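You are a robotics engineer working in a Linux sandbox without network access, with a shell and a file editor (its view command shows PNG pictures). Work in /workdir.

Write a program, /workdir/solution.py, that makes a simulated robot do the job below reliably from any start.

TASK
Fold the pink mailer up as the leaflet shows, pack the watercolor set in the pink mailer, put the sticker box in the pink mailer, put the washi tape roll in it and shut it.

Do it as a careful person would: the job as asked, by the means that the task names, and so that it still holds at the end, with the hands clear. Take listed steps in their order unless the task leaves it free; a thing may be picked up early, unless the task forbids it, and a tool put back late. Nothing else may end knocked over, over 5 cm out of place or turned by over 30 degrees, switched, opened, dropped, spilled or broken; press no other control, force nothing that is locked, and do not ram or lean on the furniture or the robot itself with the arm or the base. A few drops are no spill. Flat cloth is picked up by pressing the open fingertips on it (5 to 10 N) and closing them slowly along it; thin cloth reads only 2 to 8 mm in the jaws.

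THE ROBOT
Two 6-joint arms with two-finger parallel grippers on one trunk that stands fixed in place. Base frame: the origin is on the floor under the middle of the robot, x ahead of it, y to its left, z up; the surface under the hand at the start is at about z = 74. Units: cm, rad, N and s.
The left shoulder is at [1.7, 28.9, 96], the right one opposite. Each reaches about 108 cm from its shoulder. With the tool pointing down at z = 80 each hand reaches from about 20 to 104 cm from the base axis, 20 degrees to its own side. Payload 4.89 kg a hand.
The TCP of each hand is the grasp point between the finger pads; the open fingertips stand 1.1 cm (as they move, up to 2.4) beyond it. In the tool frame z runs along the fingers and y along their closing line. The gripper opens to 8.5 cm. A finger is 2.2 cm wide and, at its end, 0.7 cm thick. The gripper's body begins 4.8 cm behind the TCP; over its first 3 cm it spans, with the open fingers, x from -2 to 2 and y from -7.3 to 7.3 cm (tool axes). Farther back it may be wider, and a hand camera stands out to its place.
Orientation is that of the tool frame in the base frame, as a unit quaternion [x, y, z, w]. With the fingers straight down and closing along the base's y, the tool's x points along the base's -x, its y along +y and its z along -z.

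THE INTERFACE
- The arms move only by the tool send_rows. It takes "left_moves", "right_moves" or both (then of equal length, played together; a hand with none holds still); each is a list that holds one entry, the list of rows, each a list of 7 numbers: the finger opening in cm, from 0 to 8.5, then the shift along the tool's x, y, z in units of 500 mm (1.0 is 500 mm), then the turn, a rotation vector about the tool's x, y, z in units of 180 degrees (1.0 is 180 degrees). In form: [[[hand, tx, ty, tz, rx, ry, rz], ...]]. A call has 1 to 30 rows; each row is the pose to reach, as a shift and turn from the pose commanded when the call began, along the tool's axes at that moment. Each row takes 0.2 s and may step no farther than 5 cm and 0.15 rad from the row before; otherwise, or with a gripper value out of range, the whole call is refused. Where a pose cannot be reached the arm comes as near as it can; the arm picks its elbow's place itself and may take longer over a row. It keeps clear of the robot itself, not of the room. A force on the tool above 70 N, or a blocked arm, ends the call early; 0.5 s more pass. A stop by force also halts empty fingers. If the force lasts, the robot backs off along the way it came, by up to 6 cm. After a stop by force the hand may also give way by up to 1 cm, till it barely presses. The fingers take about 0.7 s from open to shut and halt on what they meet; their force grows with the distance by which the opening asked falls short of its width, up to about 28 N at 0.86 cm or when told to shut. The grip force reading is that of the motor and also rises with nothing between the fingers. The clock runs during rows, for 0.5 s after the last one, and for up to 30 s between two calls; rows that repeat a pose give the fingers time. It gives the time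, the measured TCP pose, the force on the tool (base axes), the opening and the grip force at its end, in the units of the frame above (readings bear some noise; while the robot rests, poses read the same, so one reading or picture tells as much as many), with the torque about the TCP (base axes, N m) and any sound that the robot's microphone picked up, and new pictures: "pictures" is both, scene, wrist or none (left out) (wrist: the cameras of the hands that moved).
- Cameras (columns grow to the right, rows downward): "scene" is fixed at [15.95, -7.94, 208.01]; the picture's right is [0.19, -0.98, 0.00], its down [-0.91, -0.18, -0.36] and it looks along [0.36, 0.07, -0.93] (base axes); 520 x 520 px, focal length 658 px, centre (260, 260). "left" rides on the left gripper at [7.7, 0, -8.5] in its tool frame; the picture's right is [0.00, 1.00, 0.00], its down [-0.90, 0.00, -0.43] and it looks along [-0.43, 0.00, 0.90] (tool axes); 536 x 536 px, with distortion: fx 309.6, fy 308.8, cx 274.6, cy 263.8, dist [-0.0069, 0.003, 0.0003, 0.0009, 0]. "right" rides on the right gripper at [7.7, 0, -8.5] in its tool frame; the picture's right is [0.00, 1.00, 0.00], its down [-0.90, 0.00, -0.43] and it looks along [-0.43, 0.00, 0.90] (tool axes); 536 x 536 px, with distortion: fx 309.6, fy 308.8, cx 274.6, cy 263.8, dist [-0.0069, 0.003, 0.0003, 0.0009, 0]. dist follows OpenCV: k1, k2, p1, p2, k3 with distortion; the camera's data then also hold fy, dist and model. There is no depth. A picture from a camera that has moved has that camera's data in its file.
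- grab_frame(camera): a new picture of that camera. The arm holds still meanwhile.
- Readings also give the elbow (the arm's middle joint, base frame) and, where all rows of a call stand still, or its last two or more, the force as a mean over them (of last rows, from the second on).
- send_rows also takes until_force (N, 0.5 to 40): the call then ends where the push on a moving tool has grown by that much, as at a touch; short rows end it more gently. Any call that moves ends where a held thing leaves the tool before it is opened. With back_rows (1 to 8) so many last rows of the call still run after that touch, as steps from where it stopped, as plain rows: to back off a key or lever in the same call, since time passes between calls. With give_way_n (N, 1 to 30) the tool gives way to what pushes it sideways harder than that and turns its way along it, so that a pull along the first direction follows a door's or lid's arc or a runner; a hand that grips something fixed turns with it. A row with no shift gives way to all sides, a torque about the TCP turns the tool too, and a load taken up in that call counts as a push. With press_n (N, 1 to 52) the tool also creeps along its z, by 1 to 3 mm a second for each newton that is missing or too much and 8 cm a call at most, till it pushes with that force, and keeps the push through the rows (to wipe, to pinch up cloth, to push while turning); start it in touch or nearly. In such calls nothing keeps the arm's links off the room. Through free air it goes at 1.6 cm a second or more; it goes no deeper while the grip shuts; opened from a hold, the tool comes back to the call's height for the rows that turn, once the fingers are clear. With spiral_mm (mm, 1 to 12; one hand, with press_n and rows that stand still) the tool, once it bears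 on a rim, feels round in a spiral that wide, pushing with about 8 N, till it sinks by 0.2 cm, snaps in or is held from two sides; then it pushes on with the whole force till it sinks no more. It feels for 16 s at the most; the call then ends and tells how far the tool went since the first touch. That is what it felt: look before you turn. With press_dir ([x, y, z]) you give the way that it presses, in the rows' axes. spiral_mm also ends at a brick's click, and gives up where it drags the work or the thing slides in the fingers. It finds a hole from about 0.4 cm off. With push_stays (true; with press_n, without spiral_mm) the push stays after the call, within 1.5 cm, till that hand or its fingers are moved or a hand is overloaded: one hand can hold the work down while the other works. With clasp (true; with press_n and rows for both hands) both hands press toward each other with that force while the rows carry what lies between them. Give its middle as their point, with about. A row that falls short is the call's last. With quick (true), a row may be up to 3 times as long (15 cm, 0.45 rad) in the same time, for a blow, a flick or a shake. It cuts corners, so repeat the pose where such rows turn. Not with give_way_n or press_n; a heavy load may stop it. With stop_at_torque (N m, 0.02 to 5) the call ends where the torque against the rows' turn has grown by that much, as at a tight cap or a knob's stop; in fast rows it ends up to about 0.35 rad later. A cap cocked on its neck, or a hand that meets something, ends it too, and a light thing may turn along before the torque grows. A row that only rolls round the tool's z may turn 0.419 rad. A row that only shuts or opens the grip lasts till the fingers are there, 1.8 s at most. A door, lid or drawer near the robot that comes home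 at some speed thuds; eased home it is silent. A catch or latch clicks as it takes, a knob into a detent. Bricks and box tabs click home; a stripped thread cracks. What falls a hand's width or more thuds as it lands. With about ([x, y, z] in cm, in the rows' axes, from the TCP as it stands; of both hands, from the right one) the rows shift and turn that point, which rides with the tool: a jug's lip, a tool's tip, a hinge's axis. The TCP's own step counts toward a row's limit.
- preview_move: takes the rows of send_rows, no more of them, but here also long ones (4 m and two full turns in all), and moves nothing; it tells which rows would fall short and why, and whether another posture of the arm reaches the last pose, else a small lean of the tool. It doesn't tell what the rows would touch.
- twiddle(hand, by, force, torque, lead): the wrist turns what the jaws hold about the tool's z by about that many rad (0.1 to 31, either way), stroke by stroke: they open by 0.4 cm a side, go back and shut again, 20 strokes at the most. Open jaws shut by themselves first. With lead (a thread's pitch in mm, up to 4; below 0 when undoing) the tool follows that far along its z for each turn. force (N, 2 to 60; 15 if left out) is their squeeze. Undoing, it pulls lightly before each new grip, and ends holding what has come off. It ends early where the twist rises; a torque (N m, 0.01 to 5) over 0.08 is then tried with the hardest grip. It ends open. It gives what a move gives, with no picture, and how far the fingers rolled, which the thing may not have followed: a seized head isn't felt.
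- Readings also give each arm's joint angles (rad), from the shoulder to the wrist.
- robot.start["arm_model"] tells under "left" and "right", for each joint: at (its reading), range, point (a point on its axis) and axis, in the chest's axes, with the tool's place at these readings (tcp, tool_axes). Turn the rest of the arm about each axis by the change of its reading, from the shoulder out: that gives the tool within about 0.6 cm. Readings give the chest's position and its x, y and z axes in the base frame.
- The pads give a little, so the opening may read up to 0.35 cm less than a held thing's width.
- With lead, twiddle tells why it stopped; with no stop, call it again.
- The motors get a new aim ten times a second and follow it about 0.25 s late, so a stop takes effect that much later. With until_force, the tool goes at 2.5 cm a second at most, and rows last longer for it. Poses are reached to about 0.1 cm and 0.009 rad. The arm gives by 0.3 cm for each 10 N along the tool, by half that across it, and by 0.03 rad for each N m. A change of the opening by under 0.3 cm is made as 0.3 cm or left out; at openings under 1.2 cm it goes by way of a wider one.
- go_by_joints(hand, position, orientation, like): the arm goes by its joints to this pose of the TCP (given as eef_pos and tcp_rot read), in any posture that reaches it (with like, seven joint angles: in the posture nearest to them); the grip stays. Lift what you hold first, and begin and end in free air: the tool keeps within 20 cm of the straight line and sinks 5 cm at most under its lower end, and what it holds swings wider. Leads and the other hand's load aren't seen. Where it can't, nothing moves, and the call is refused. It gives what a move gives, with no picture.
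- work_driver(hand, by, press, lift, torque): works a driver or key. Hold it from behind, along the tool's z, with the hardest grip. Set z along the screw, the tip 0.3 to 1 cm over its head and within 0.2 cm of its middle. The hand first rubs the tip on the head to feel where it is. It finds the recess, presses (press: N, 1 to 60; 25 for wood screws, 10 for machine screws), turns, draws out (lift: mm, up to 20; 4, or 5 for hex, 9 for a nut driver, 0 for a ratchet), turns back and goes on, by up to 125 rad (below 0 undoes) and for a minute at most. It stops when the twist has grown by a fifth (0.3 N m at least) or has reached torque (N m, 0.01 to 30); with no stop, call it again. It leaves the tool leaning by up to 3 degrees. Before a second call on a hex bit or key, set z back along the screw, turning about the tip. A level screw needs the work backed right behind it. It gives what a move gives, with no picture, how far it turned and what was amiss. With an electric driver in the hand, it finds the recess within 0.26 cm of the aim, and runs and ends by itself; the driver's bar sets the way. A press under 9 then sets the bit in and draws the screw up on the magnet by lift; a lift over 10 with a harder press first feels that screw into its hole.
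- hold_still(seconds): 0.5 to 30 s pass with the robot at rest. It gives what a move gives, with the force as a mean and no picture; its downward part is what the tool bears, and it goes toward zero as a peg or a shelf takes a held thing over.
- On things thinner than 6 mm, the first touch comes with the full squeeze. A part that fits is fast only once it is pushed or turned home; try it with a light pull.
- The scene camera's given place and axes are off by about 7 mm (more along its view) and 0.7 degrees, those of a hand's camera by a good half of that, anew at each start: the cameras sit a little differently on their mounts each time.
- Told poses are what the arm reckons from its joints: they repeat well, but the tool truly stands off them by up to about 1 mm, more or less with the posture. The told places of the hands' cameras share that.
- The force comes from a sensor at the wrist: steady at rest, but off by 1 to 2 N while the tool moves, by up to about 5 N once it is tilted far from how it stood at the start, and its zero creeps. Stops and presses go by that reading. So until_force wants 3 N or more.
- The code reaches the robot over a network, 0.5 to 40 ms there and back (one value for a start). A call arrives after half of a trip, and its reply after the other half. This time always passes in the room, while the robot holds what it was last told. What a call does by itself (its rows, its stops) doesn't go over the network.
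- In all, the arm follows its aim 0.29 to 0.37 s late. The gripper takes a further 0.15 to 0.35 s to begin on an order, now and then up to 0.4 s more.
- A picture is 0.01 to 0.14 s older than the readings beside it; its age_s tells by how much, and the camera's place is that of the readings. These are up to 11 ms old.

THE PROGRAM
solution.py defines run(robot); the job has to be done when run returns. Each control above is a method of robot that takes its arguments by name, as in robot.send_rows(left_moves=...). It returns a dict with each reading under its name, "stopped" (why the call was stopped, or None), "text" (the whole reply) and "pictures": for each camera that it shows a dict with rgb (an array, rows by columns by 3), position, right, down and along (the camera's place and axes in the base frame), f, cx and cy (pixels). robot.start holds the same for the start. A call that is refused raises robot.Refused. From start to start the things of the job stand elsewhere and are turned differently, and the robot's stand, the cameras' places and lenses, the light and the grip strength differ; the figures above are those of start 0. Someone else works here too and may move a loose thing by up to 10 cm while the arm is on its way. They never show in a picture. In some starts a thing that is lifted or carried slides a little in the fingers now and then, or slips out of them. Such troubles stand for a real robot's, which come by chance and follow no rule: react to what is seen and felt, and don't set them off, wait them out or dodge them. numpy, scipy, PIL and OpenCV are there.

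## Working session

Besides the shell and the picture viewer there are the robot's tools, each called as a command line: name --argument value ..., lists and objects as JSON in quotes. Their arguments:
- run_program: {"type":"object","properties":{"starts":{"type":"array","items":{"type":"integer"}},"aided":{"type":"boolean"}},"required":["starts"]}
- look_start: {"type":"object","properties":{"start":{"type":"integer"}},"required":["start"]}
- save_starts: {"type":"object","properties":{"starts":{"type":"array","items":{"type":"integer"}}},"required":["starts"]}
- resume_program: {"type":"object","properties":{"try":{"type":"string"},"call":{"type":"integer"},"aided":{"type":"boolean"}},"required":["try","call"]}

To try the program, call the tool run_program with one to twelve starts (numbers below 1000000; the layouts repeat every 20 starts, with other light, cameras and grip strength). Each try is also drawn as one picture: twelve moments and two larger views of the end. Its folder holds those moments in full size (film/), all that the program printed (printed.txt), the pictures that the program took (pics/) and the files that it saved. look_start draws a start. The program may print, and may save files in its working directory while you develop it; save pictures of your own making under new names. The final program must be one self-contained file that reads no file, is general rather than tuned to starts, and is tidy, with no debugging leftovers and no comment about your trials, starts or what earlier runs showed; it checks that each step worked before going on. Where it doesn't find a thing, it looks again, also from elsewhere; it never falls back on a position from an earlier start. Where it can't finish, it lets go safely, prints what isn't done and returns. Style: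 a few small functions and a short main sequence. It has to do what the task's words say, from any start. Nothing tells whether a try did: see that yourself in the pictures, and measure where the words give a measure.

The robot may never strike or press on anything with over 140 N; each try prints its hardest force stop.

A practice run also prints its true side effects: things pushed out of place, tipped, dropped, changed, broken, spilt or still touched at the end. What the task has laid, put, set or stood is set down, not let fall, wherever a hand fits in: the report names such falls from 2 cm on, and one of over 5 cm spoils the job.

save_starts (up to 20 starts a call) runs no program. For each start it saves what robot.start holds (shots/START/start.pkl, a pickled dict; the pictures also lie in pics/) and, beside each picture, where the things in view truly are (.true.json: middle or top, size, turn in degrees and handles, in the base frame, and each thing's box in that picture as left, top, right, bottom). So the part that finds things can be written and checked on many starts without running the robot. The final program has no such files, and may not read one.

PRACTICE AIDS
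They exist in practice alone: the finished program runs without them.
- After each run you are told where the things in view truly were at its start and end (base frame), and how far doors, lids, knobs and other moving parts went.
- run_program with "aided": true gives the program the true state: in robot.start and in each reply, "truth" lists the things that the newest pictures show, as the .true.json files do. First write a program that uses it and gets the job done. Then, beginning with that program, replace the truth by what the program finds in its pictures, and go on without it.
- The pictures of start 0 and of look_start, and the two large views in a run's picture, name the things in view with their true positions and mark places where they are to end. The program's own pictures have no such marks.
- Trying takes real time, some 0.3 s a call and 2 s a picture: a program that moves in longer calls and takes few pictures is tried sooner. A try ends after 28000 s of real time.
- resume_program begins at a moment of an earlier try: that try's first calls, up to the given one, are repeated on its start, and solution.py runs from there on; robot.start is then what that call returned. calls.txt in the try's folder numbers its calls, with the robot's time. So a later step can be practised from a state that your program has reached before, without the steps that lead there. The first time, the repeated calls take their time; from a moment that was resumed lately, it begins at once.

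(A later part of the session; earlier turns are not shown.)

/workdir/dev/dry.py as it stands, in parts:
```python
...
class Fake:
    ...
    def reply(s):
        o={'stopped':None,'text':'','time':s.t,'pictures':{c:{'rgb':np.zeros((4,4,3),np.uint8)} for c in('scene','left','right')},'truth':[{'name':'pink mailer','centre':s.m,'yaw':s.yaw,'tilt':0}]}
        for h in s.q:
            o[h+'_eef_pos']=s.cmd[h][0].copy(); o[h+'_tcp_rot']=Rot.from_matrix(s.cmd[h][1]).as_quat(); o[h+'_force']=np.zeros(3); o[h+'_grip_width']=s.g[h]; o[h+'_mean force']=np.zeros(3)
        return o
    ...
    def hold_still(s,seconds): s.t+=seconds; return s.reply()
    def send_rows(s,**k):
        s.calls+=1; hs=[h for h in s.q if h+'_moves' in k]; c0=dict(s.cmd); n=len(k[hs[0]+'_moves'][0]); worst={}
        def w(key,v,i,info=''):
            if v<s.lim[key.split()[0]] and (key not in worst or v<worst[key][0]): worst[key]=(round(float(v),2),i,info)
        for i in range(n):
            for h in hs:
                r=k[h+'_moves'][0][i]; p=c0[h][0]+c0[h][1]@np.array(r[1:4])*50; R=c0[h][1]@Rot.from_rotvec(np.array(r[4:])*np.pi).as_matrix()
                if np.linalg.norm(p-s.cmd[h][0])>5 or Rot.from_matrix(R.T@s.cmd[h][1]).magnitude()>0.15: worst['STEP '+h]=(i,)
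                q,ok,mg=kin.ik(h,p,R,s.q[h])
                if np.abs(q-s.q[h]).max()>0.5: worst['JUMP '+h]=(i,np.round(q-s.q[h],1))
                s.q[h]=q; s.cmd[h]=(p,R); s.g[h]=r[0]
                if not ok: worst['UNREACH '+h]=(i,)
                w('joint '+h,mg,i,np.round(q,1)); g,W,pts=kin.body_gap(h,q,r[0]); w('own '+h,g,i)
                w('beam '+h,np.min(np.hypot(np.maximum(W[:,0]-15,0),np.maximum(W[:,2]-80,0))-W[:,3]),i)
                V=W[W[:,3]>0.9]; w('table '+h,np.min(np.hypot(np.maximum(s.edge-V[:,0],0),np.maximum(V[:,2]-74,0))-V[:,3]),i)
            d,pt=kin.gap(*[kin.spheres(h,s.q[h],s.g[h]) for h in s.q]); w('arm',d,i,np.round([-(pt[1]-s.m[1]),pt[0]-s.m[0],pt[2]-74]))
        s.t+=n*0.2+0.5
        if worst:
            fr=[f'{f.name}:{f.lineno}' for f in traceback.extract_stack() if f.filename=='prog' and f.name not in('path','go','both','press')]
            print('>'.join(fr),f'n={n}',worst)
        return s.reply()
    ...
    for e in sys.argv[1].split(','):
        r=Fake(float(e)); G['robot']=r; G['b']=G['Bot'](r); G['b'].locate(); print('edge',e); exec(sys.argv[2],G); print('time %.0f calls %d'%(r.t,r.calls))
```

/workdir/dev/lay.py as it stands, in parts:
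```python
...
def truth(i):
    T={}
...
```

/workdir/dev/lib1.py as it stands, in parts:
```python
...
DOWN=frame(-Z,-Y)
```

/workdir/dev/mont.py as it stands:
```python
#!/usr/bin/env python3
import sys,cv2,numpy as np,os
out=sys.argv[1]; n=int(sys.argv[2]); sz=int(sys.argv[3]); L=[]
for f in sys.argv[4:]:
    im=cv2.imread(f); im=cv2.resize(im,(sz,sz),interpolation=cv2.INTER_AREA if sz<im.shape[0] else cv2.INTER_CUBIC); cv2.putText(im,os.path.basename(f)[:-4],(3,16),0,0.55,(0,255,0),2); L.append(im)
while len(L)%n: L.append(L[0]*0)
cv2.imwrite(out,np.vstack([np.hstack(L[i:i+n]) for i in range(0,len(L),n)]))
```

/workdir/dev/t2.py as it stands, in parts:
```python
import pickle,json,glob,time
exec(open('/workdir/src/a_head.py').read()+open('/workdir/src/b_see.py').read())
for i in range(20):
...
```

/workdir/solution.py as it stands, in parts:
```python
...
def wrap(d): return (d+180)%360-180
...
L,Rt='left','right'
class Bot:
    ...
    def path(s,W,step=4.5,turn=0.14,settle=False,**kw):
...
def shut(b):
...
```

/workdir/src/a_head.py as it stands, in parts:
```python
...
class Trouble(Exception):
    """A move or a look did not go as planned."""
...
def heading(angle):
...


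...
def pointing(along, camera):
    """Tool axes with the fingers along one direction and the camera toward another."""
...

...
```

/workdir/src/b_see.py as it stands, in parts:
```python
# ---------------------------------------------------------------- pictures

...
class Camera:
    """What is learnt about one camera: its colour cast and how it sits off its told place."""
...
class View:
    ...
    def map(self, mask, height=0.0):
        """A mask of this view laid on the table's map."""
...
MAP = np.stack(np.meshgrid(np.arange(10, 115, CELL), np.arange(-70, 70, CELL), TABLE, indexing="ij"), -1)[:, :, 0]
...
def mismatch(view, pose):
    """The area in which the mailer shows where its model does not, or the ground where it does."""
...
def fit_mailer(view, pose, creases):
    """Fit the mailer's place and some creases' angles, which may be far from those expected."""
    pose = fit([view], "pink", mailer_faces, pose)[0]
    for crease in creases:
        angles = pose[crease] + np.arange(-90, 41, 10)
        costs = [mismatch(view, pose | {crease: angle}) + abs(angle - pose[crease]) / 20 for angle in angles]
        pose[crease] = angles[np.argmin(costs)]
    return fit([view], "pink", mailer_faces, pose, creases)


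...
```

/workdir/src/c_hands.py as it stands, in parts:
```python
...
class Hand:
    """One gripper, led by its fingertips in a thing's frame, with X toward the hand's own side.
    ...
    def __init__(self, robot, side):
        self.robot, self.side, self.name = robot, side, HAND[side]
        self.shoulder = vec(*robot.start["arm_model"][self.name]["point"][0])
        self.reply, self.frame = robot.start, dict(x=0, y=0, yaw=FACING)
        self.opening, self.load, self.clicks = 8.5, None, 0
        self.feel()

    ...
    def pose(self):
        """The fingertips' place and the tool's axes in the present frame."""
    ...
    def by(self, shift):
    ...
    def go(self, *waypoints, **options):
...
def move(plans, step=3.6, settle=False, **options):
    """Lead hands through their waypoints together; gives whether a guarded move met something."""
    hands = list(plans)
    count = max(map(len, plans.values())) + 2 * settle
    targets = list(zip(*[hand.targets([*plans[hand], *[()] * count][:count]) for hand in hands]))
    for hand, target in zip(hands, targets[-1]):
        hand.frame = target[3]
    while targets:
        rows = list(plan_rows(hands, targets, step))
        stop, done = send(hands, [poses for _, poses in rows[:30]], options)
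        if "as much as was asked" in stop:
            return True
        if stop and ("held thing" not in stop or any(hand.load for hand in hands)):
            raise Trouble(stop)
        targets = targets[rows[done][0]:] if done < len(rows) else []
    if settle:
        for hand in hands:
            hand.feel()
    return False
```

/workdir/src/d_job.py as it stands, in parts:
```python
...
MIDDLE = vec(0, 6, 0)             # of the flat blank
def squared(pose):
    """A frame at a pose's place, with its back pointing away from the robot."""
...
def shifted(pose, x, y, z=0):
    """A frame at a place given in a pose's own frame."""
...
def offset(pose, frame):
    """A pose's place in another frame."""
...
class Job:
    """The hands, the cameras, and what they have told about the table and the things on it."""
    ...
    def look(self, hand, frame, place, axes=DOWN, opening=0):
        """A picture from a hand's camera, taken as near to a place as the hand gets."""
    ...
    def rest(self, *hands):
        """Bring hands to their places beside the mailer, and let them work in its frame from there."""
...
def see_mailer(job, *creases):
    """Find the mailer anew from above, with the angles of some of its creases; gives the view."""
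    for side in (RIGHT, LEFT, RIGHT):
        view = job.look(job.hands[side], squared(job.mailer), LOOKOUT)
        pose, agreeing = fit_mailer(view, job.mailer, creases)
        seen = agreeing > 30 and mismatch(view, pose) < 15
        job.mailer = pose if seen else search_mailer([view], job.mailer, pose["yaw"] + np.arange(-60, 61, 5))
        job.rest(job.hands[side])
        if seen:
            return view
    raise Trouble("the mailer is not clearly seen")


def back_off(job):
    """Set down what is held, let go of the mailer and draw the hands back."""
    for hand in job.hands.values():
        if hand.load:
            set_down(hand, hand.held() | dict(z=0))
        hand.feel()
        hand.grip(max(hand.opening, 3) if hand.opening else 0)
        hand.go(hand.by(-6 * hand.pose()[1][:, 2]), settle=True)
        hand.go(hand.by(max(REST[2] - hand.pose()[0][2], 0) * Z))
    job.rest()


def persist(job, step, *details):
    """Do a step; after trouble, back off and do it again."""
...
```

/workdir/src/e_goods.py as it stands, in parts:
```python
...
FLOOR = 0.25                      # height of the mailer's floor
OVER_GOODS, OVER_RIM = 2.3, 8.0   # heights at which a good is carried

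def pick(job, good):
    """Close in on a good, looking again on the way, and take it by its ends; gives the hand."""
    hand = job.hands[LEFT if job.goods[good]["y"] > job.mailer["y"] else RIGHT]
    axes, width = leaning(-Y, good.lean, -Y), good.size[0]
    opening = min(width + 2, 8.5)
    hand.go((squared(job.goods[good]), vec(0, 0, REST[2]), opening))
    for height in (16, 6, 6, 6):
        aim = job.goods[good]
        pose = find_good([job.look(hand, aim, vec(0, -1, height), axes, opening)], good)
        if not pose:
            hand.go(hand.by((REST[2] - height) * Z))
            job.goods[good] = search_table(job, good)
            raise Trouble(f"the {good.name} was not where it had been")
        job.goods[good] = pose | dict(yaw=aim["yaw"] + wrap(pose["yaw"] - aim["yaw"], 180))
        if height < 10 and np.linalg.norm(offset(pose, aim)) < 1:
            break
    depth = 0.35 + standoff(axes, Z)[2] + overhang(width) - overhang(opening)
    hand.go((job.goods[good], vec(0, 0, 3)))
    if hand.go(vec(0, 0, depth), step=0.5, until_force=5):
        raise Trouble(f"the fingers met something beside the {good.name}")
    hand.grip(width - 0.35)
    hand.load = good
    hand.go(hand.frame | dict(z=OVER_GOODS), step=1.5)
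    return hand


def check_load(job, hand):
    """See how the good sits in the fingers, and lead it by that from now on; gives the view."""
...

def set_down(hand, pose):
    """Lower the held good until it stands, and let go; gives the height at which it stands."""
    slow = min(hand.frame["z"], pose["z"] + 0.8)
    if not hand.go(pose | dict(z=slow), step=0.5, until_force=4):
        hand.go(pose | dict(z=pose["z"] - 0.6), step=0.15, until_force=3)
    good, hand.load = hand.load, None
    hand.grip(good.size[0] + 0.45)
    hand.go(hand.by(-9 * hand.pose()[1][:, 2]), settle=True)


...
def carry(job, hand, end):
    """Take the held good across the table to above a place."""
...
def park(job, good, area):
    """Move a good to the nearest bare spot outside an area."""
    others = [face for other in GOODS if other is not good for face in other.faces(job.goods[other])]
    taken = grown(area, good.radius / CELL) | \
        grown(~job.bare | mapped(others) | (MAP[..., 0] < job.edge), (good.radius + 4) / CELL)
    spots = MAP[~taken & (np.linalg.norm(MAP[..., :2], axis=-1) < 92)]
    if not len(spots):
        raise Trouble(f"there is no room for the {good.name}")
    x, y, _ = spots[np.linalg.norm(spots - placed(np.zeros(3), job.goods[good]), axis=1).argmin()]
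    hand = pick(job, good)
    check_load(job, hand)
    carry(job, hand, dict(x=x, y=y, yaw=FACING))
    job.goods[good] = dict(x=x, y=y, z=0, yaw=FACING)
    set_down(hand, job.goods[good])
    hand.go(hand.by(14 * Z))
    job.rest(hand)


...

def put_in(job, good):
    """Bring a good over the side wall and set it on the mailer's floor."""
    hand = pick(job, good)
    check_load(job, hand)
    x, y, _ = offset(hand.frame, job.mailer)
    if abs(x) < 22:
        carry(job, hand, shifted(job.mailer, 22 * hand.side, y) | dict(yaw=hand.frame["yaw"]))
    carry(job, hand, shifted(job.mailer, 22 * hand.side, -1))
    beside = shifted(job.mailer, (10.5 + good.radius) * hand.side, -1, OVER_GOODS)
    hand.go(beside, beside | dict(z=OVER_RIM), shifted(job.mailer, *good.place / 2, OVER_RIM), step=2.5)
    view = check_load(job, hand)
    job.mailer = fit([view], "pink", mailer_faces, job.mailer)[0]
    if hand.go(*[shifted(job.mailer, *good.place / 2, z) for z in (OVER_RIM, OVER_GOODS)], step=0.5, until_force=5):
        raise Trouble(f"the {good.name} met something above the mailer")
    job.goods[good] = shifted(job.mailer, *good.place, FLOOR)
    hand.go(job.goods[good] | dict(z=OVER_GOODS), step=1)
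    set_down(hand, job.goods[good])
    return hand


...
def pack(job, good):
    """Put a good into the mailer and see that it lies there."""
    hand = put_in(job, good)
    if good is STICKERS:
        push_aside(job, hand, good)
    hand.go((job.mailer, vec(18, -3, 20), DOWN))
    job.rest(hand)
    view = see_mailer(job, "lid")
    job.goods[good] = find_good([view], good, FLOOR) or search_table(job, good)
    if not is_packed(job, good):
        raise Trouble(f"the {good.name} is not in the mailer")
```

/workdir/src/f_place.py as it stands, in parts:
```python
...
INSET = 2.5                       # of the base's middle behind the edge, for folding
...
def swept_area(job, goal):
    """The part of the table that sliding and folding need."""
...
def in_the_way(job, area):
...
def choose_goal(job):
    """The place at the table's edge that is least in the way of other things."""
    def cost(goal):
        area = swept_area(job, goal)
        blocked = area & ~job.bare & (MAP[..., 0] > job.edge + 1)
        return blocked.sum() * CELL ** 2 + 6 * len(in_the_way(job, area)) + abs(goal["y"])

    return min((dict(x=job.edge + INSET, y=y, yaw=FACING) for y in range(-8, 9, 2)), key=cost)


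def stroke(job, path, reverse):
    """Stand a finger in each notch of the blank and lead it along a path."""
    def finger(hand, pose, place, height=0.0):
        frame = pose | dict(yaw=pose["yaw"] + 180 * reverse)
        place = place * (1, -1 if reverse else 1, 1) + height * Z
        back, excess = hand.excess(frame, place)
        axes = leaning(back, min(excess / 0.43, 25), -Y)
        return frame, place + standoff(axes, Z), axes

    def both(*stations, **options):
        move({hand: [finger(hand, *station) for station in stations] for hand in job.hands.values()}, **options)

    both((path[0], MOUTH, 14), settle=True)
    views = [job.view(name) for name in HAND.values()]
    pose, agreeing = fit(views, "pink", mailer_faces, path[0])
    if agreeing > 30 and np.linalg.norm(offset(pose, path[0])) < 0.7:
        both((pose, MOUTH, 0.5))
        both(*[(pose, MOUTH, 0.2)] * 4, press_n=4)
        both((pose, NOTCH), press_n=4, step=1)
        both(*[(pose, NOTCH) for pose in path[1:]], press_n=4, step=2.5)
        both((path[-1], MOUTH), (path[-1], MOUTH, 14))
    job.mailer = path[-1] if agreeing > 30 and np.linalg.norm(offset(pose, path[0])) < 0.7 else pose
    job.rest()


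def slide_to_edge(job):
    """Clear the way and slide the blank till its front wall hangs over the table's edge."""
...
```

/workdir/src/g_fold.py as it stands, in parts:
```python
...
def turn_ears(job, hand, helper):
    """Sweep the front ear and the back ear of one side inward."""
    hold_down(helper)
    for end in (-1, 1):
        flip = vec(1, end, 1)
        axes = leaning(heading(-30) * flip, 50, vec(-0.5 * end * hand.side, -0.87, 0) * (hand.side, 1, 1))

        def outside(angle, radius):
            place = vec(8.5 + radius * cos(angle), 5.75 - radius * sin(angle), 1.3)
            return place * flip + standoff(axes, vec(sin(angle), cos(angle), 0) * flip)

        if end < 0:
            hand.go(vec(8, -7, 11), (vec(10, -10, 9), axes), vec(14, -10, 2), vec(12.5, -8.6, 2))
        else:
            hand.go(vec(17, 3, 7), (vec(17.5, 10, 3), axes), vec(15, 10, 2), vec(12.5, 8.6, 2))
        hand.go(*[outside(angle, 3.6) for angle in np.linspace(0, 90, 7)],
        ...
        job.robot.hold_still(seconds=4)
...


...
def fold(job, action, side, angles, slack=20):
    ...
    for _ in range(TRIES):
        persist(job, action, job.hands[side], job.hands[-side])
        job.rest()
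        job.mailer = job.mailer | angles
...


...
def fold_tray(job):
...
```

```bash
cd /workdir; python3 - <<'E'
def sub(f,*pairs):
    s=open(f).read()
    for a,b in pairs:
        assert s.count(a)==1,(f,a,s.count(a))
        s=s.replace(a,b)
    open(f,'w').write(s)
open('dev/sub.py','w').write('''def sub(f,*pairs):
    f='/workdir/src/'+f if '/' not in f else f
    s=open(f).read()
    for a,b in pairs:
        assert s.count(a)==1,(f,a,s.count(a))
        s=s.replace(a,b)
    open(f,'w').write(s)
''')
sub('src/g_fold.py',('vec(-0.5 * end * hand.side, -0.87, 0) * (hand.side, 1, 1))','heading(-90 - 30 * end))'),
('''        persist(job, action, job.hands[side], job.hands[-side])
''','''        try:
            action(job, job.hands[side], job.hands[-side])
        except Trouble as trouble:
            print("trouble:", trouble)
            back_off(job)
'''))
sub('src/b_see.py',('''        angles = pose[crease] + np.arange(-90, 41, 10)
''','''        angles = pose[crease] % 10 + np.arange(-30, 111, 10)
'''))
sub('src/c_hands.py',('''        if stop and ("held thing" not in stop or any(hand.load for hand in hands)):
            raise Trouble(stop)
''','''        if "held thing" in stop and hands[0].load:
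            good, hands[0].load = hands[0].load, None
            raise Trouble(f"the {good.name} slipped from the fingers")
        if stop and "held thing" not in stop:
            raise Trouble(stop)
'''))
sub('src/d_job.py',('set_down(hand, hand.held() | dict(z=0))','set_down(hand, hand.tcp[2] - TABLE - 2)'),
('''            back_off(job)
    raise''','''            back_off(job)
            if job.goods:
                see_mailer(job)
    raise'''))
sub('src/e_goods.py',('''def set_down(hand, pose):
    """Lower the held good until it stands, and let go; gives the height at which it stands."""
    slow = min(hand.frame["z"], pose["z"] + 0.8)
    if not hand.go(pose | dict(z=slow), step=0.5, until_force=4):
        hand.go(pose | dict(z=pose["z"] - 0.6), step=0.15, until_force=3)
''','''def set_down(hand, height):
    """Lower the held good by about a height, until it stands, and let go."""
    if not hand.go(hand.by((0.6 - height) * Z), step=0.5, until_force=4):
        hand.go(hand.by(-1.2 * Z), step=0.15, until_force=3)
'''),
('''    set_down(hand, job.goods[good])
    hand.go(hand.by(14''','''    set_down(hand, hand.frame["z"])
    hand.go(hand.by(14'''),
('''    job.mailer = fit([view], "pink", mailer_faces, job.mailer)[0]
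    if hand.go(*[shifted(job.mailer, *good.place / 2, z) for z in (OVER_RIM, OVER_GOODS)], step=0.5, until_force=5):
        raise Trouble(f"the {good.name} met something above the mailer")
''','''    job.mailer = fit([view], "pink", mailer_faces, job.mailer)[0]
    way_in = [shifted(job.mailer, *good.place / 2, z) for z in (OVER_RIM, OVER_GOODS)]
    if mismatch(view, job.mailer) > 15 or hand.go(*way_in, step=0.5, until_force=5):
        hand.go(hand.frame | dict(z=OVER_RIM), shifted(job.mailer, 24 * hand.side, -1, OVER_RIM))
        raise Trouble("the way into the mailer is not as it was seen")
'''),
('''    set_down(hand, job.goods[good])
    return hand''','''    set_down(hand, OVER_GOODS - FLOOR)
    return hand'''))
sub('src/f_place.py',('''    if agreeing > 30 and np.linalg.norm(offset(pose, path[0])) < 0.7:
''','''    job.mailer = pose
    if agreeing > 30 and np.linalg.norm(offset(pose, path[0])) < 0.7:
'''),('''    job.mailer = path[-1] if agreeing > 30 and np.linalg.norm(offset(pose, path[0])) < 0.7 else pose
''','''        job.mailer = path[-1]
'''))
E
cat > dev/ov.py <<'E'

# ---- dev overlay
import pickle,base64,zlib,time as _time,sys as _sys
np.set_printoptions(precision=1,suppress=True,linewidth=200)
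T={}; LOG=[]; STATES={}; N=[0]; NOW=[0.0]; J=[None]; VERBOSE=False
class Spy:
    def __init__(s,r): s._r=r; s.start=r.start; s.Refused=r.Refused; s._note(r.start)
    def _note(s,o):
        NOW[0]=o.get('time',NOW[0])
        for t in o.get('truth') or []: T[t['name'].replace('pink mailer ','')]=t
        if o.get('heard'): print('   heard',o['heard'],'call',N[0],where())
        if o.get('stopped') and 'as much as' not in o['stopped']: print('   stop',o['stopped'][:110],'call',N[0],where())
        if 'out of reach' in o.get('text',''): print('   short',[l[:170] for l in o['text'].split('\n') if 'out of reach' in l],where())
        return o
    def __getattr__(s,k):
        def f(**a):
            N[0]+=1; o=s._note(getattr(s._r,k)(**a))
            if k=='grab_frame':
                p=o['pictures'][a['camera']]; LOG.append(dict(call=N[0],cam=a['camera'],where=where(),truth={t['name'].replace('pink mailer ',''):t for t in o.get('truth') or []},
                    mailer=J[0] and J[0].mailer,frames=J[0] and {h.name:h.frame for h in J[0].hands.values()},cams=J[0] and {n:(c.wood,c.error) for n,c in J[0].cameras.items()}))
            return o
        return f
def where():
    f=_sys._getframe(); L=[]
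    while f:
        if f.f_code.co_name not in('where','f','_note','send','move','go','view','look','persist','<lambda>','run','_run','w','press','grip','both','<listcomp>') and 'Hand' in f.f_globals: L.append(f.f_code.co_name)
        f=f.f_back
    return '<'.join(L[:2])
NAMES={'back':'back wall','front':'front wall','lid':'lid','flap':'tuck flap'}
for _s,_n in HAND.items(): NAMES.update({('back ear',_s):_n+' back ear',('front ear',_s):_n+' front ear',('outer',_s):_n+' outer wall',('top',_s):_n+' wall top',('inner',_s):_n+' inner wall',('wing',_s):_n+' lid wing'})
def short(n): return ''.join(w[0] for w in n.split()) if n!='lid' else n
def err(p,name,per=360):
    t=T.get(name)
    if not t or not p: return '?'
    return '(%.2f %.2f %.1f)'%(p['x']-t['centre'][0],p['y']-t['centre'][1],wrap(p['yaw']-t['yaw'],per))
def angles(job,cre=None):
    return ' '.join('%s=%.0f/%.0f'%(short(n),job.mailer.get(k,0),T[n]['now']) for k,n in NAMES.items() if n in T and ((cre and k in cre) or abs(job.mailer.get(k,0)-T[n]['now'])>6))
def dump():
    pickle.dump(LOG,open('log.pkl','wb')); pickle.dump(STATES,open('states.pkl','wb'))
def checkpoint(job):
    STATES[N[0]]=dict(mailer=job.mailer,goods={g.name:p for g,p in job.goods.items()},edge=job.edge,bare=job.bare.copy(),cams={n:(c.wood,c.error) for n,c in job.cameras.items()})
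def after(name,fn):
    g=globals(); old=g[name]
    def w(*a,**k):
        r=old(*a,**k); fn(r,*a); return r
    w.__name__=name; g[name]=w
def _mm(v,job,*cre):
    checkpoint(job); m=job.mailer
    print('%3d t%3.0f %s: [%.1f %.1f %.0f]%s mm%.0f %s'%(N[0],NOW[0],LOG[-1]['where'].split('<')[-1],m['x'],m['y'],m['yaw'],err(m,'pink mailer'),mismatch(v,m),angles(job,cre)))
after('see_mailer',_mm)
def _sv(r,job):
    checkpoint(job); print('%3d survey edge %.2f'%(N[0],job.edge),err(job.mailer,'pink mailer'),*[err(p,g.name,1 if g.round else 180) for g,p in job.goods.items()])
after('survey',_sv)
after('choose_goal',lambda r,job:print('    goal y',r['y'],[g.name[:5] for g in in_the_way(job,swept_area(job,r))]))
def _cl(r,job,hand):
    t=T.get(hand.load.name); g=hand.load
    if t and (VERBOSE or np.hypot(hand.frame['x']-t['centre'][0],hand.frame['y']-t['centre'][1])>0.2 or t['tilt']>3): print('    load',g.name[:5],err(hand.frame,g.name,1 if g.round else 180),'dz %.2f tilt %s w %.2f f %.0f'%(hand.frame['z']+TABLE+g.size[2]/2-t['centre'][2],t['tilt'],hand.reply[hand.name+'_grip_width'],hand.reply[hand.name+'_grasp_force']))
after('check_load',_cl)
def _pk(r,job,g):
    checkpoint(job); t=T.get(g.name); m=T.get('pink mailer')
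    if t and m: print('    packed',g.name[:5],offset(dict(x=t['centre'][0],y=t['centre'][1],z=t['centre'][2]-TABLE,yaw=0),dict(x=m['centre'][0],y=m['centre'][1],yaw=m['yaw'])),'yaw %.0f'%wrap(t['yaw']-m['yaw'],180),'seen',offset(job.goods[g],job.mailer)[:2])
after('pack',_pk)
_Job=Job.__init__
def _init(s,r): _Job(s,r); J[0]=s
Job.__init__=_init
def resumed(robot,blob):
    st=pickle.loads(zlib.decompress(base64.b64decode(blob))); job=Job.__new__(Job); J[0]=job
    job.robot=robot; job.mailer=st['mailer']; job.edge=st['edge']; job.bare=st['bare']; job.goods={g:st['goods'][g.name] for g in GOODS}
    robot.start=dict(robot.start); robot.start.setdefault('arm_model',{n:{'point':[[6,-42*s,0]]} for s,n in HAND.items()})
    o=robot._r.hold_still(seconds=0.5); robot.start.update({k:v for k,v in o.items() if k.startswith(('left','right'))})
    job.hands={s:Hand(robot,s) for s in HAND}; job.cameras={}
    for h in job.hands.values(): h.opening=0; h.frame=job.mailer
    for n,(w,e) in st['cams'].items(): c=job.cameras[n]=Camera.__new__(Camera); c.wood,c.error=w,e
    return job
_run=run
def run(robot):
    t0=_time.time()
    try: MAIN(Spy(robot))
    finally: dump(); print('end t%.0f calls %d real %.0f'%(NOW[0],N[0],_time.time()-t0))
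MAIN=_run
E
cat > dev/build.py <<'E'
#!/usr/bin/env python3
"""build.py [final | dev [extra.py] | resume RUN CALL 'code']"""
import sys,glob,pickle,base64,zlib
s=''.join(open(f).read() for f in sorted(glob.glob('/workdir/src/?_*.py'))); a=sys.argv[1:]
if a[0]!='final': s+=open('/workdir/dev/ov.py').read()
if a[0]=='dev' and len(a)>1: s+=a[1]+'\n'
if a[0]=='resume':
    st=pickle.load(open(glob.glob(f'/workdir/runs/{a[1]}*/states.pkl')[0],'rb'))[int(a[2])]
    s+='BLOB=%r\ndef MAIN(robot):\n    N[0]=%d; job=resumed(robot,BLOB)\n'%(base64.b64encode(zlib.compress(pickle.dumps(st))),int(a[2])+1)+''.join('    '+l+'\n' for l in a[3].split('\n'))
open('/workdir/solution.py','w').write(s); compile(s,'solution.py','exec'); print(len(s.split('\n')),'lines')
E
chmod +x dev/build.py
cat > dev/dry2.py <<'E'
"""kinematic dry run of src: python3 dry2.py layouts [part]"""
import sys,glob,traceback,pickle,numpy as np,kin,dry,lay
src=''.join(open(f).read() for f in sorted(glob.glob('/workdir/src/?_*.py'))); exec(compile(src,'prog','exec'))
EDGE={0:39.4,1:49.6,2:55,3:39.5,4:39.5,5:49.5,6:39.8,7:44.7,8:55.3,9:49.3,10:49.7,11:44.4,12:49,13:49.6,14:39.5,15:39.9,16:45,17:39.5,18:44.5,19:39.8}
class F(dry.Fake):
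    def reply(s):
        o=super().reply(); o['arm_model']=kin.AM; o['pictures']={}; o['heard']=s.__dict__.get('sound'); return o
class V:
    def __init__(s,*a): pass
Job.view=lambda s,n:V(); mismatch=lambda *a:0
fit=lambda views,c,sh,pose,*a,**k:(dict(pose),400); fit_mailer=lambda v,p,c:(dict(p),400)
def survey(job):
    job.mailer=P('pink mailer'); job.edge=job.robot.edge; job.bare|=(MAP[...,0]>job.edge)&(MAP[...,0]<job.edge+46)&(abs(MAP[...,1]+5)<48)
    job.goods={g:P(g.name) for g in GOODS}
    for g,p in job.goods.items(): p['yaw']=FACING+wrap(p['yaw']-FACING,180)*(not g.round)
    frame=squared(shifted(job.mailer,*MIDDLE)); job.rest()
    for hand in job.hands.values():
        job.look(hand,frame,vec(28,-2,30)); job.look(hand,frame,vec(8,-6,22),pointing(-Z,heading(-10))); job.look(hand,frame,vec(0,-6,24),pointing(-Z,heading(190))); job.rest(hand)
find_good=lambda views,good,h=0:dict(JOB.goods[good])
for i in map(int,sys.argv[1].split(',')):
    TT=lay.truth(i); P=lambda n:dict(x=TT[n]['centre'][0],y=TT[n]['centre'][1],yaw=TT[n]['yaw'])
    r=F(EDGE[i]); JOB=Job(r); print('== layout',i)
    part=sys.argv[2] if len(sys.argv)>2 else 'all'
    if part=='slide':
        survey(JOB); g=choose_goal(JOB); print(g['y'],[x.name for x in in_the_way(JOB,swept_area(JOB,g))]); slide_to_edge(JOB)
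    else:
        if len(sys.argv)>3: choose_goal=lambda job:dict(x=job.edge+INSET,y=float(sys.argv[3]),yaw=FACING)
        fold_tray(JOB); [pack(JOB,g) for g in GOODS]; shut(JOB)
    print('time %.0f calls %d'%(r.t,r.calls))
E
sed -i "s/f.name not in('path','go','both','press')/f.name not in('path','go','both','press','send','move','fold','persist','fold_tray','grip')/" dev/dry.py
cd dev; time python3 dry2.py 4 2>&1 | cut -c1-220 | tail -50
```

```text
== layout 4
time 720 calls 292
real	0m13.773s
user	0m13.555s
sys	0m0.184s
```

```bash
cd /workdir/dev; (python3 dry2.py 0,1,2,3,5,6,7,8,9,10 slide > /tmp/a.txt 2>&1 &  python3 dry2.py 11,12,13,14,15,16,17,18,19 slide > /tmp/b.txt 2>&1; wait); cat /tmp/a.txt /tmp/b.txt | cut -c1-220 | grep -v "^time"
```

```text
== layout 0
-2 []
== layout 1
0 ['sticker box']
slide_to_edge:859>park:724>pick:663>look:559 n=18 {'joint right': (-1.97, 15, array([0.2, 0.3, 1.9, 2.2, 1.6, 5. ]))}
slide_to_edge:859>park:724>pick:663>look:559 n=5 {'joint right': (-1.97, 0, array([0.2, 0.3, 1.9, 2.2, 1.6, 5. ]))}
slide_to_edge:859>park:724>pick:672 n=1 {'joint right': (-1.99, 0, array([0.2, 0.5, 2. , 2.5, 1.6, 5. ]))}
slide_to_edge:859>park:724>pick:673 n=5 {'joint right': (-1.99, 0, array([0.2, 0.5, 2. , 2.5, 1.6, 5. ]))}
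slide_to_edge:859>park:724>pick:675 n=1 {'joint right': (-1.99, 0, array([0.2, 0.5, 2. , 2.5, 1.6, 5. ]))}
slide_to_edge:859>park:724>pick:677 n=2 {'joint right': (-1.99, 0, array([0.2, 0.5, 2. , 2.5, 1.6, 5. ]))}
slide_to_edge:859>park:725>check_load:683 n=3 {'joint right': (-1.99, 0, array([0.2, 0.5, 2. , 2.5, 1.6, 5. ]))}
slide_to_edge:859>park:726>carry:712 n=12 {'joint right': (-3.17, 11, array([-0.1,  0.4,  2.1,  2.5,  1.6,  6.2]))}
slide_to_edge:859>park:728>set_down:695 n=4 {'joint right': (-3.17, 3, array([-0.1,  0.5,  2.1,  2.6,  1.6,  6.2]))}
slide_to_edge:859>park:728>set_down:696 n=9 {'joint right': (-3.17, 8, array([-0.1,  0.5,  2.1,  2.6,  1.6,  6.2]))}
slide_to_edge:859>park:728>set_down:698 n=1 {'joint right': (-3.17, 0, array([-0.1,  0.5,  2.1,  2.6,  1.6,  6.2]))}
slide_to_edge:859>park:728>set_down:699 n=5 {'joint right': (-3.17, 4, array([-0.1,  0.3,  2. ,  2.4,  1.6,  6.2]))}
slide_to_edge:859>park:729 n=4 {'joint right': (-3.17, 3, array([-0.1,  0.1,  1.9,  2. ,  1.6,  6.2]))}
slide_to_edge:859>park:730>rest:568 n=8 {'joint right': (-3.17, 0, array([-0.1,  0.2,  1.8,  2. ,  1.6,  6.2]))}
slide_to_edge:852>see_mailer:615>look:559 n=8 {'joint right': (-3.41, 5, array([0.2, 0.9, 0.5, 1.4, 1.6, 6.5]))}
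slide_to_edge:852>see_mailer:619>rest:568 n=8 {'joint right': (-3.37, 0, array([0.1, 0.8, 0.7, 1.5, 1.6, 6.4]))}
slide_to_edge:861>stroke:834 n=10 {'joint right': (-3.9, 9, array([0.2, 0.4, 1.7, 2.1, 1.6, 7. ]))}
slide_to_edge:861>stroke:839 n=4 {'joint right': (-3.9, 3, array([0.2, 0.6, 1.8, 2.4, 1.6, 7. ]))}
slide_to_edge:861>stroke:840 n=4 {'joint right': (-3.9, 3, array([0.2, 0.6, 1.8, 2.4, 1.6, 7. ]))}
slide_to_edge:861>stroke:841 n=2 {'joint right': (-3.92, 1, array([0.3, 0.6, 1.8, 2.4, 1.6, 7. ]))}
slide_to_edge:861>stroke:842 n=12 {'joint right': (-5.4, 11, array([0.6, 0.7, 1.6, 2.3, 1.6, 8.5]))}
slide_to_edge:861>stroke:843 n=5 {'joint right': (-5.42, 0, array([0.6, 0.7, 1.6, 2.3, 1.6, 8.5]))}
slide_to_edge:861>stroke:845>rest:568 n=14 {'joint right': (-5.24, 0, array([0.6, 0.5, 1.6, 2.1, 1.6, 8.3]))}
slide_to_edge:852>see_mailer:615>look:559 n=9 {'joint right': (-3.48, 8, array([0.3, 0.6, 1. , 1.6, 1.6, 6.5]))}
slide_to_edge:852>see_mailer:619>rest:568 n=9 {'joint right': (-3.45, 0, array([0.2, 0.5, 1.2, 1.7, 1.6, 6.5]))}
slide_to_edge:861>stroke:834 n=14 {'joint right': (-3.11, 0, array([0. , 0.3, 1.6, 1.9, 1.6, 6.2]))}
slide_to_edge:861>stroke:839 n=4 {'joint right': (-2.1, 0, array([0.4, 1.1, 0.7, 1.8, 1.6, 5.1]))}
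slide_to_edge:861>stroke:840 n=4 {'joint right': (-2.1, 0, array([0.4, 1.2, 0.7, 1.9, 1.6, 5.2]))}
slide_to_edge:861>stroke:841 n=2 {'joint right': (-2.1, 1, array([0.4, 1.1, 0.8, 1.9, 1.6, 5.2]))}
slide_to_edge:861>stroke:842 n=12 {'joint right': (-3.5, 11, array([0.3, 0.7, 1.7, 2.4, 1.6, 6.6]))}
slide_to_edge:861>stroke:843 n=5 {'joint right': (-3.47, 4, array([0.2, 0.5, 1.6, 2.1, 1.6, 6.5]))}
slide_to_edge:861>stroke:845>rest:568 n=8 {'joint right': (-3.45, 0, array([0.2, 0.4, 1.7, 2.1, 1.6, 6.5]))}
slide_to_edge:852>see_mailer:615>look:559 n=9 {'joint right': (-3.63, 6, array([0.4, 0.4, 1.4, 1.7, 1.6, 6.7]))}
slide_to_edge:852>see_mailer:619>rest:568 n=9 {'joint right': (-3.59, 0, array([0.4, 0.3, 1.5, 1.8, 1.6, 6.6]))}
== layout 2
2 ['watercolor set']
== layout 3
-2 ['sticker box', 'washi tape roll']
== layout 5
2 ['watercolor set']
== layout 6
0 ['watercolor set']
slide_to_edge:859>park:724>pick:663>look:559 n=22 {'joint left': (-2.29, 21, array([0.2, 0.5, 1.6, 2.2, 1.4, 5.3]))}
slide_to_edge:859>park:724>pick:663>look:559 n=5 {'joint left': (-2.29, 4, array([0.2, 0.6, 1.7, 2.4, 1.4, 5.3]))}
slide_to_edge:859>park:724>pick:672 n=1 {'joint left': (-2.31, 0, array([0.2, 0.7, 1.6, 2.5, 1.4, 5.4]))}
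slide_to_edge:859>park:724>pick:673 n=4 {'joint left': (-2.31, 0, array([0.2, 0.7, 1.6, 2.5, 1.4, 5.4]))}
slide_to_edge:859>park:724>pick:675 n=1 {'joint left': (-2.31, 0, array([0.2, 0.7, 1.7, 2.5, 1.4, 5.4]))}
slide_to_edge:859>park:724>pick:677 n=2 {'joint left': (-2.31, 0, array([0.2, 0.7, 1.6, 2.5, 1.4, 5.4]))}
slide_to_edge:859>park:725>check_load:683 n=3 {'joint left': (-2.31, 0, array([0.2, 0.7, 1.6, 2.5, 1.4, 5.4]))}
slide_to_edge:859>park:726>carry:712 n=9 {'joint left': (-3.25, 8, array([0. , 0.6, 1.8, 2.7, 1.6, 6.3]))}
slide_to_edge:859>park:728>set_down:695 n=4 {'joint left': (-3.25, 0, array([0. , 0.6, 1.8, 2.7, 1.6, 6.3]))}
slide_to_edge:859>park:728>set_down:696 n=9 {'joint left': (-3.25, 0, array([0. , 0.7, 1.8, 2.7, 1.6, 6.3]))}
slide_to_edge:859>park:728>set_down:698 n=1 {'joint left': (-3.25, 0, array([0. , 0.7, 1.9, 2.7, 1.6, 6.3]))}
slide_to_edge:859>park:728>set_down:699 n=5 {'joint left': (-3.25, 0, array([0. , 0.6, 1.9, 2.7, 1.6, 6.3]))}
slide_to_edge:859>park:729 n=4 {'joint left': (-3.25, 0, array([0. , 0.4, 1.9, 2.5, 1.6, 6.3]))}
slide_to_edge:859>park:730>rest:568 n=7 {'joint left': (-3.49, 4, array([0.3, 0.3, 1.6, 1.9, 1.6, 6.5]))}
slide_to_edge:861>stroke:834 n=12 {'joint left': (-4.77, 11, array([0.8, 0.4, 1.7, 2.1, 1.6, 7.8]))}
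slide_to_edge:861>stroke:839 n=4 {'joint left': (-4.77, 3, array([0.8, 0.6, 1.8, 2.4, 1.6, 7.8]))}
slide_to_edge:861>stroke:840 n=4 {'joint left': (-4.77, 3, array([0.8, 0.6, 1.8, 2.4, 1.6, 7.8]))}
slide_to_edge:861>stroke:841 n=2 {'joint left': (-4.77, 0, array([0.8, 0.7, 1.8, 2.4, 1.6, 7.8]))}
slide_to_edge:861>stroke:842 n=12 {'joint left': (-5.49, 11, array([0.7, 0.6, 1.8, 2.4, 1.6, 8.5]))}
slide_to_edge:861>stroke:843 n=5 {'joint left': (-5.52, 0, array([0.7, 0.6, 1.8, 2.4, 1.6, 8.6]))}
slide_to_edge:861>stroke:845>rest:568 n=14 {'joint left': (-5.33, 0, array([0.7, 0.3, 1.8, 2.1, 1.6, 8.4]))}
slide_to_edge:861>stroke:834 n=14 {'joint left': (-3.11, 0, array([0. , 0.1, 1.8, 1.9, 1.6, 6.2]))}
slide_to_edge:861>stroke:839 n=4 {'joint left': (-2.15, 3, array([0.5, 1. , 1.1, 2.1, 1.6, 5.2]))}
slide_to_edge:861>stroke:840 n=4 {'joint left': (-2.15, 3, array([0.5, 1. , 1.1, 2.1, 1.6, 5.2]))}
slide_to_edge:861>stroke:841 n=2 {'joint left': (-2.16, 0, array([0.5, 1. , 1.2, 2.1, 1.6, 5.2]))}
slide_to_edge:861>stroke:842 n=12 {'joint left': (-3.55, 11, array([0.3, 0.6, 1.9, 2.5, 1.6, 6.6]))}
slide_to_edge:861>stroke:843 n=5 {'joint left': (-3.51, 4, array([0.3, 0.3, 1.8, 2.2, 1.6, 6.6]))}
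slide_to_edge:861>stroke:845>rest:568 n=8 {'joint left': (-3.49, 0, array([0.3, 0.2, 1.9, 2.1, 1.6, 6.5]))}
== layout 7
-2 []
== layout 8
2 []
== layout 9
0 ['watercolor set']
== layout 10
4 ['watercolor set']
== layout 11
4 []
== layout 12
2 []
== layout 13
0 ['sticker box', 'washi tape roll']
== layout 14
0 ['washi tape roll']
== layout 15
0 ['watercolor set']
== layout 16
0 ['watercolor set']
== layout 17
0 ['sticker box']
== layout 18
4 []
== layout 19
0 ['watercolor set']
```

```bash
cd /workdir/dev; python3 - <<'E'
from sub import sub
sub('e_goods.py',('vec(0, 0, REST[2]), opening))','vec(0, 0, REST[2]), DOWN, opening))'))
sub('f_place.py',('6 * len(in_the_way','10 * len(in_the_way'))
E
( (python3 dry2.py 1,6 slide; python3 dry2.py 4,8 all 8) > /tmp/a.txt 2>&1 &  python3 dry2.py 4,8 all -8 > /tmp/b.txt 2>&1; wait); cat /tmp/a.txt /tmp/b.txt | cut -c1-200 | grep -v "^time" | head -60
```

```text
== layout 1
0 ['sticker box']
== layout 6
0 ['watercolor set']
== layout 4
slide_to_edge:859>park:728>set_down:699 n=5 {'arm': (0.6, 4, array([17., 19., 32.]))}
slide_to_edge:859>park:729 n=4 {'UNREACH left': (3,), 'joint left': (-0.03, 2, array([0.6, 1.3, 0. , 1.5, 1.7, 0.6])), 'arm': (0.83, 3, array([21., 20., 32.]))}
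turn_ears:937 n=6 {'joint left': (0.08, 5, array([-0.3,  0.3,  2.8,  3.3,  0.7,  0.3])), 'own left': (1.59, 5, '')}
== layout 8
slide_to_edge:859>park:729 n=4 {'arm': (-3.41, 3, array([27., -1., 49.]))}
slide_to_edge:859>park:730>rest:568 n=17 {'arm': (-4.24, 0, array([24.,  0., 49.]))}
== layout 4
turn_ears:937 n=6 {'joint right': (0.08, 5, array([-0.3,  0.3,  2.8,  3.3,  0.7,  0.3])), 'own right': (1.6, 5, '')}
== layout 8
```

```bash
cd /workdir/dev; python3 - <<'E'
from sub import sub
sub('f_place.py',('range(-8, 9, 2)','range(-6, 7, 2)'))
sub('e_goods.py',('''    spots = MAP[~taken & (np.linalg.norm(MAP[..., :2], axis=-1) < 92)]
''','''    hand = hand_for(job, good)
    own_side = hand.side * (job.mailer["y"] - MAP[..., 1]) > 10
    spots = MAP[~taken & own_side & (np.linalg.norm((MAP - hand.shoulder)[..., :2], axis=-1) < 82)]
'''),('''    hand = pick(job, good)
    check_load(job, hand)
    carry(job, hand, dict''','''    pick(job, hand, good)
    carry(job, hand, dict'''),
('''def pick(job, good):
    """Close in on a good, looking again on the way, and take it by its ends; gives the hand."""
    hand = job.hands[LEFT if job.goods[good]["y"] > job.mailer["y"] else RIGHT]
''','''def hand_for(job, good):
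    return job.hands[LEFT if job.goods[good]["y"] > job.mailer["y"] else RIGHT]


def pick(job, hand, good):
    """Close in on a good, looking again on the way, and lift it by its ends."""
'''),('''step=1.5)
    return hand
''','''step=1.5)
    check_load(job, hand)
'''),('''def put_in(job, good):''','''def put_in(job, hand, good):'''),
('''    hand = pick(job, good)
    check_load(job, hand)
''','''    pick(job, hand, good)
'''),('''FLOOR)
    return hand
''','''FLOOR)
'''),('''    hand = put_in(job, good)
''','''    hand = hand_for(job, good)
    put_in(job, hand, good)
'''))
E
python3 dry2.py 4 | cut -c1-200; ./build.py dev 'VERBOSE=True'
```

```text
== layout 4
time 719 calls 292
1239 lines
```

run_program --starts '[4]' --aided true

```text
start 4: the program ran to its end; ended at 119 s after 76 calls; force stops 0; side effects: none; picture: runs/036_start4/film.png
truly, at the start (base frame, cm): pink mailer middle [57.0, -1.8, 74.1], turned -63.0 degrees; watercolor set middle [68.1, 25.9, 74.8], turned -90.0 degrees; pink mailer inside top [57.3, -1.6, 74.3], turned -63.0 degrees; sticker box middle [48.5, -35.1, 74.8], turned 113.0 degrees; washi tape roll middle [47.4, -25.3, 74.8], turned 26.0 degrees; yellow painting t-shirt middle [64.7, -58.0, 76.2], its own corners (two of the hem, then the upper outer ends) [[59.6, -60.3, 74.3], [65.1, -57.4, 74.2], [67.9, -64.2, 74.1], [60.3, -46.5, 74.1]], the middle of its top edge [69.2, -54.5, 74.2], 22% lying open; pink mailer left back ear middle [59.8, 12.0, 74.1], turned to 0.0 degrees (shut 90.0, open 0.0); pink mailer left wall top middle [49.9, 12.2, 74.1], turned to 0.0 degrees (shut 90.0, open 0.0); pink mailer left outer wall middle [51.5, 9.0, 74.1], turned to -0.0 degrees (shut 90.0, open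 0.0); pink mailer left inner wall middle [48.3, 15.4, 74.1], turned to 0.0 degrees (shut 90.0, open 0.0); pink mailer left lid wing middle [68.1, 15.2, 74.1], turned to 0.0 degrees (shut 90.0, open 0.0); pink mailer back wall middle [64.9, 2.3, 74.1], turned to -0.0 degrees (shut 90.0, open 0.0); pink mailer lid middle [72.7, 6.2, 74.1], turned to -0.0 degrees (shut 90.0, open 0.0); pink mailer left front ear middle [44.2, 4.1, 74.1], turned to -0.0 degrees (shut 90.0, open 0.0); pink mailer right inner wall middle [65.7, -18.9, 74.1], turned to 0.0 degrees (shut 90.0, open 0.0); pink mailer tuck flap middle [80.2, 10.0, 74.1], turned to -0.0 degrees (shut 90.0, open 0.0)
truly, at the end (base frame, cm): pink mailer middle [57.0, -1.8, 74.1], turned -63.0 degrees; watercolor set middle [68.1, 25.9, 74.8], turned -90.0 degrees; pink mailer inside top [57.3, -1.6, 74.3], turned -63.0 degrees; sticker box middle [48.5, -35.1, 74.8], turned 113.0 degrees; washi tape roll middle [47.4, -25.3, 74.8], turned 26.0 degrees; pink mailer right front ear middle [54.1, -15.5, 74.1], turned to -0.0 degrees (shut 90.0, open 0.0); pink mailer right inner wall middle [65.7, -18.9, 74.1], turned to 0.0 degrees (shut 90.0, open 0.0); pink mailer left back ear middle [59.8, 12.0, 74.1], turned to 0.0 degrees (shut 90.0, open 0.0); pink mailer left inner wall middle [48.3, 15.4, 74.1], turned to 0.0 degrees (shut 90.0, open 0.0); pink mailer right wall top middle [64.1, -15.7, 74.1], turned to 0.0 degrees (shut 90.0, open 0.0); pink mailer left wall top middle [49.9, 12.2, 74.1], turned to 0.0 degrees (shut 90.0, open 0.0); pink mailer left lid wing middle [68.1, 15.2, 74.1], turned to 0.0 degrees (shut 90.0, open 0.0); pink mailer right outer wall middle [62.4, -12.5, 74.1], turned to -0.0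 degrees (shut 90.0, open 0.0); pink mailer left outer wall middle [51.5, 9.0, 74.1], turned to -0.0 degrees (shut 90.0, open 0.0); cup lid middle [56.2, 44.0, 75.1], turned 90.0 degrees; cup lid middle [64.4, 44.0, 75.1], turned 90.0 degrees
truly, parts that move: pink mailer left back ear turns from 90 (shut) to 0 (open) degrees: 0 at the start, 0 to 0 on the way, 0 at the end; pink mailer left wall top turns from 90 (shut) to 0 (open) degrees: 0 at the start, 0 to 0 on the way, 0 at the end; pink mailer left outer wall turns from 90 (shut) to 0 (open) degrees: -0 at the start, -0 to -0 on the way, -0 at the end; pink mailer left inner wall turns from 90 (shut) to 0 (open) degrees: 0 at the start, 0 to 0 on the way, 0 at the end; pink mailer left lid wing turns from 90 (shut) to 0 (open) degrees: 0 at the start, 0 to 0 on the way, 0 at the end; pink mailer back wall turns from 90 (shut) to 0 (open) degrees: -0 at the start, -0 to -0 on the way, -0 at the end; pink mailer lid turns from 90 (shut) to 0 (open) degrees: -0 at the start, -0 to -0 on the way, -0 at the end; pink mailer left front ear turns from 90 (shut) to 0 (open) degrees: -0 at the start, -0 to -0 on the way, -0 at the end
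trouble: the flat mailer is not clearly seen
trouble: the flat mailer is not clearly seen
trouble: the flat mailer is not clearly seen
Gave up (a step kept failing): the mailer is not folded up; the watercolor set is not packed; the sticker box is not packed; the washi tape roll is not packed; the mailer is not shut
end t119 calls 76 real 597
```

```bash
cd /workdir; ls runs/036_start4/pics | head -12; cat runs/036_start4/pics/003_left.json | head -c 700; echo; head -14 runs/036_start4/calls.txt; ls -la --time-style=full-iso runs/036_start4/pics | awk '{print $7,$9}' | grep png | head -20; python3 dev/mont.py v/m.png 4 400 $(ls runs/036_start4/pics/*.png | sed -n 4,10p)
```

```text
000_left.json
000_left.png
000_right.json
000_right.png
000_scene.json
000_scene.png
003_left.json
003_left.png
006_left.json
006_left.png
009_left.json
009_left.png
{"position": [52.24, 29.51, 114.84], "right": [0.0003, 1.0, -0.0009], "down": [0.9002, 0.0002, 0.4356], "along": [0.4356, -0.001, -0.9002], "f": 309.6, "cx": 274.6, "cy": 263.8, "fy": 308.8, "dist": [-0.0069, 0.003, 0.0003, 0.0009, 0], "model": "radial", "age_s": 0.019}
1 2.5 s send_rows
2 4.2 s send_rows
3 4.2 s grab_frame
4 7.3 s send_rows
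5 7.3 s grab_frame
6 12.4 s send_rows
7 12.4 s grab_frame
8 15.5 s send_rows
9 16.9 s send_rows
10 17.0 s grab_frame
11 20.0 s send_rows
12 20.1 s grab_frame
13 25.1 s send_rows
14 25.2 s grab_frame
00:00:00.000000000 000_left.png
00:00:00.000000000 000_right.png
00:00:00.000000000 000_scene.png
00:00:00.000000000 003_left.png
00:00:00.000000000 006_left.png
00:00:00.000000000 009_left.png
00:00:00.000000000 012_right.png
00:00:00.000000000 015_right.png
00:00:00.000000000 018_right.png
00:00:00.000000000 020_scene.png
00:00:00.000000000 032_left.png
00:00:00.000000000 034_left.png
00:00:00.000000000 037_left.png
00:00:00.000000000 040_right.png
00:00:00.000000000 043_right.png
00:00:00.000000000 046_right.png
00:00:00.000000000 048_scene.png
00:00:00.000000000 060_left.png
00:00:00.000000000 062_left.png
00:00:00.000000000 065_left.png
```

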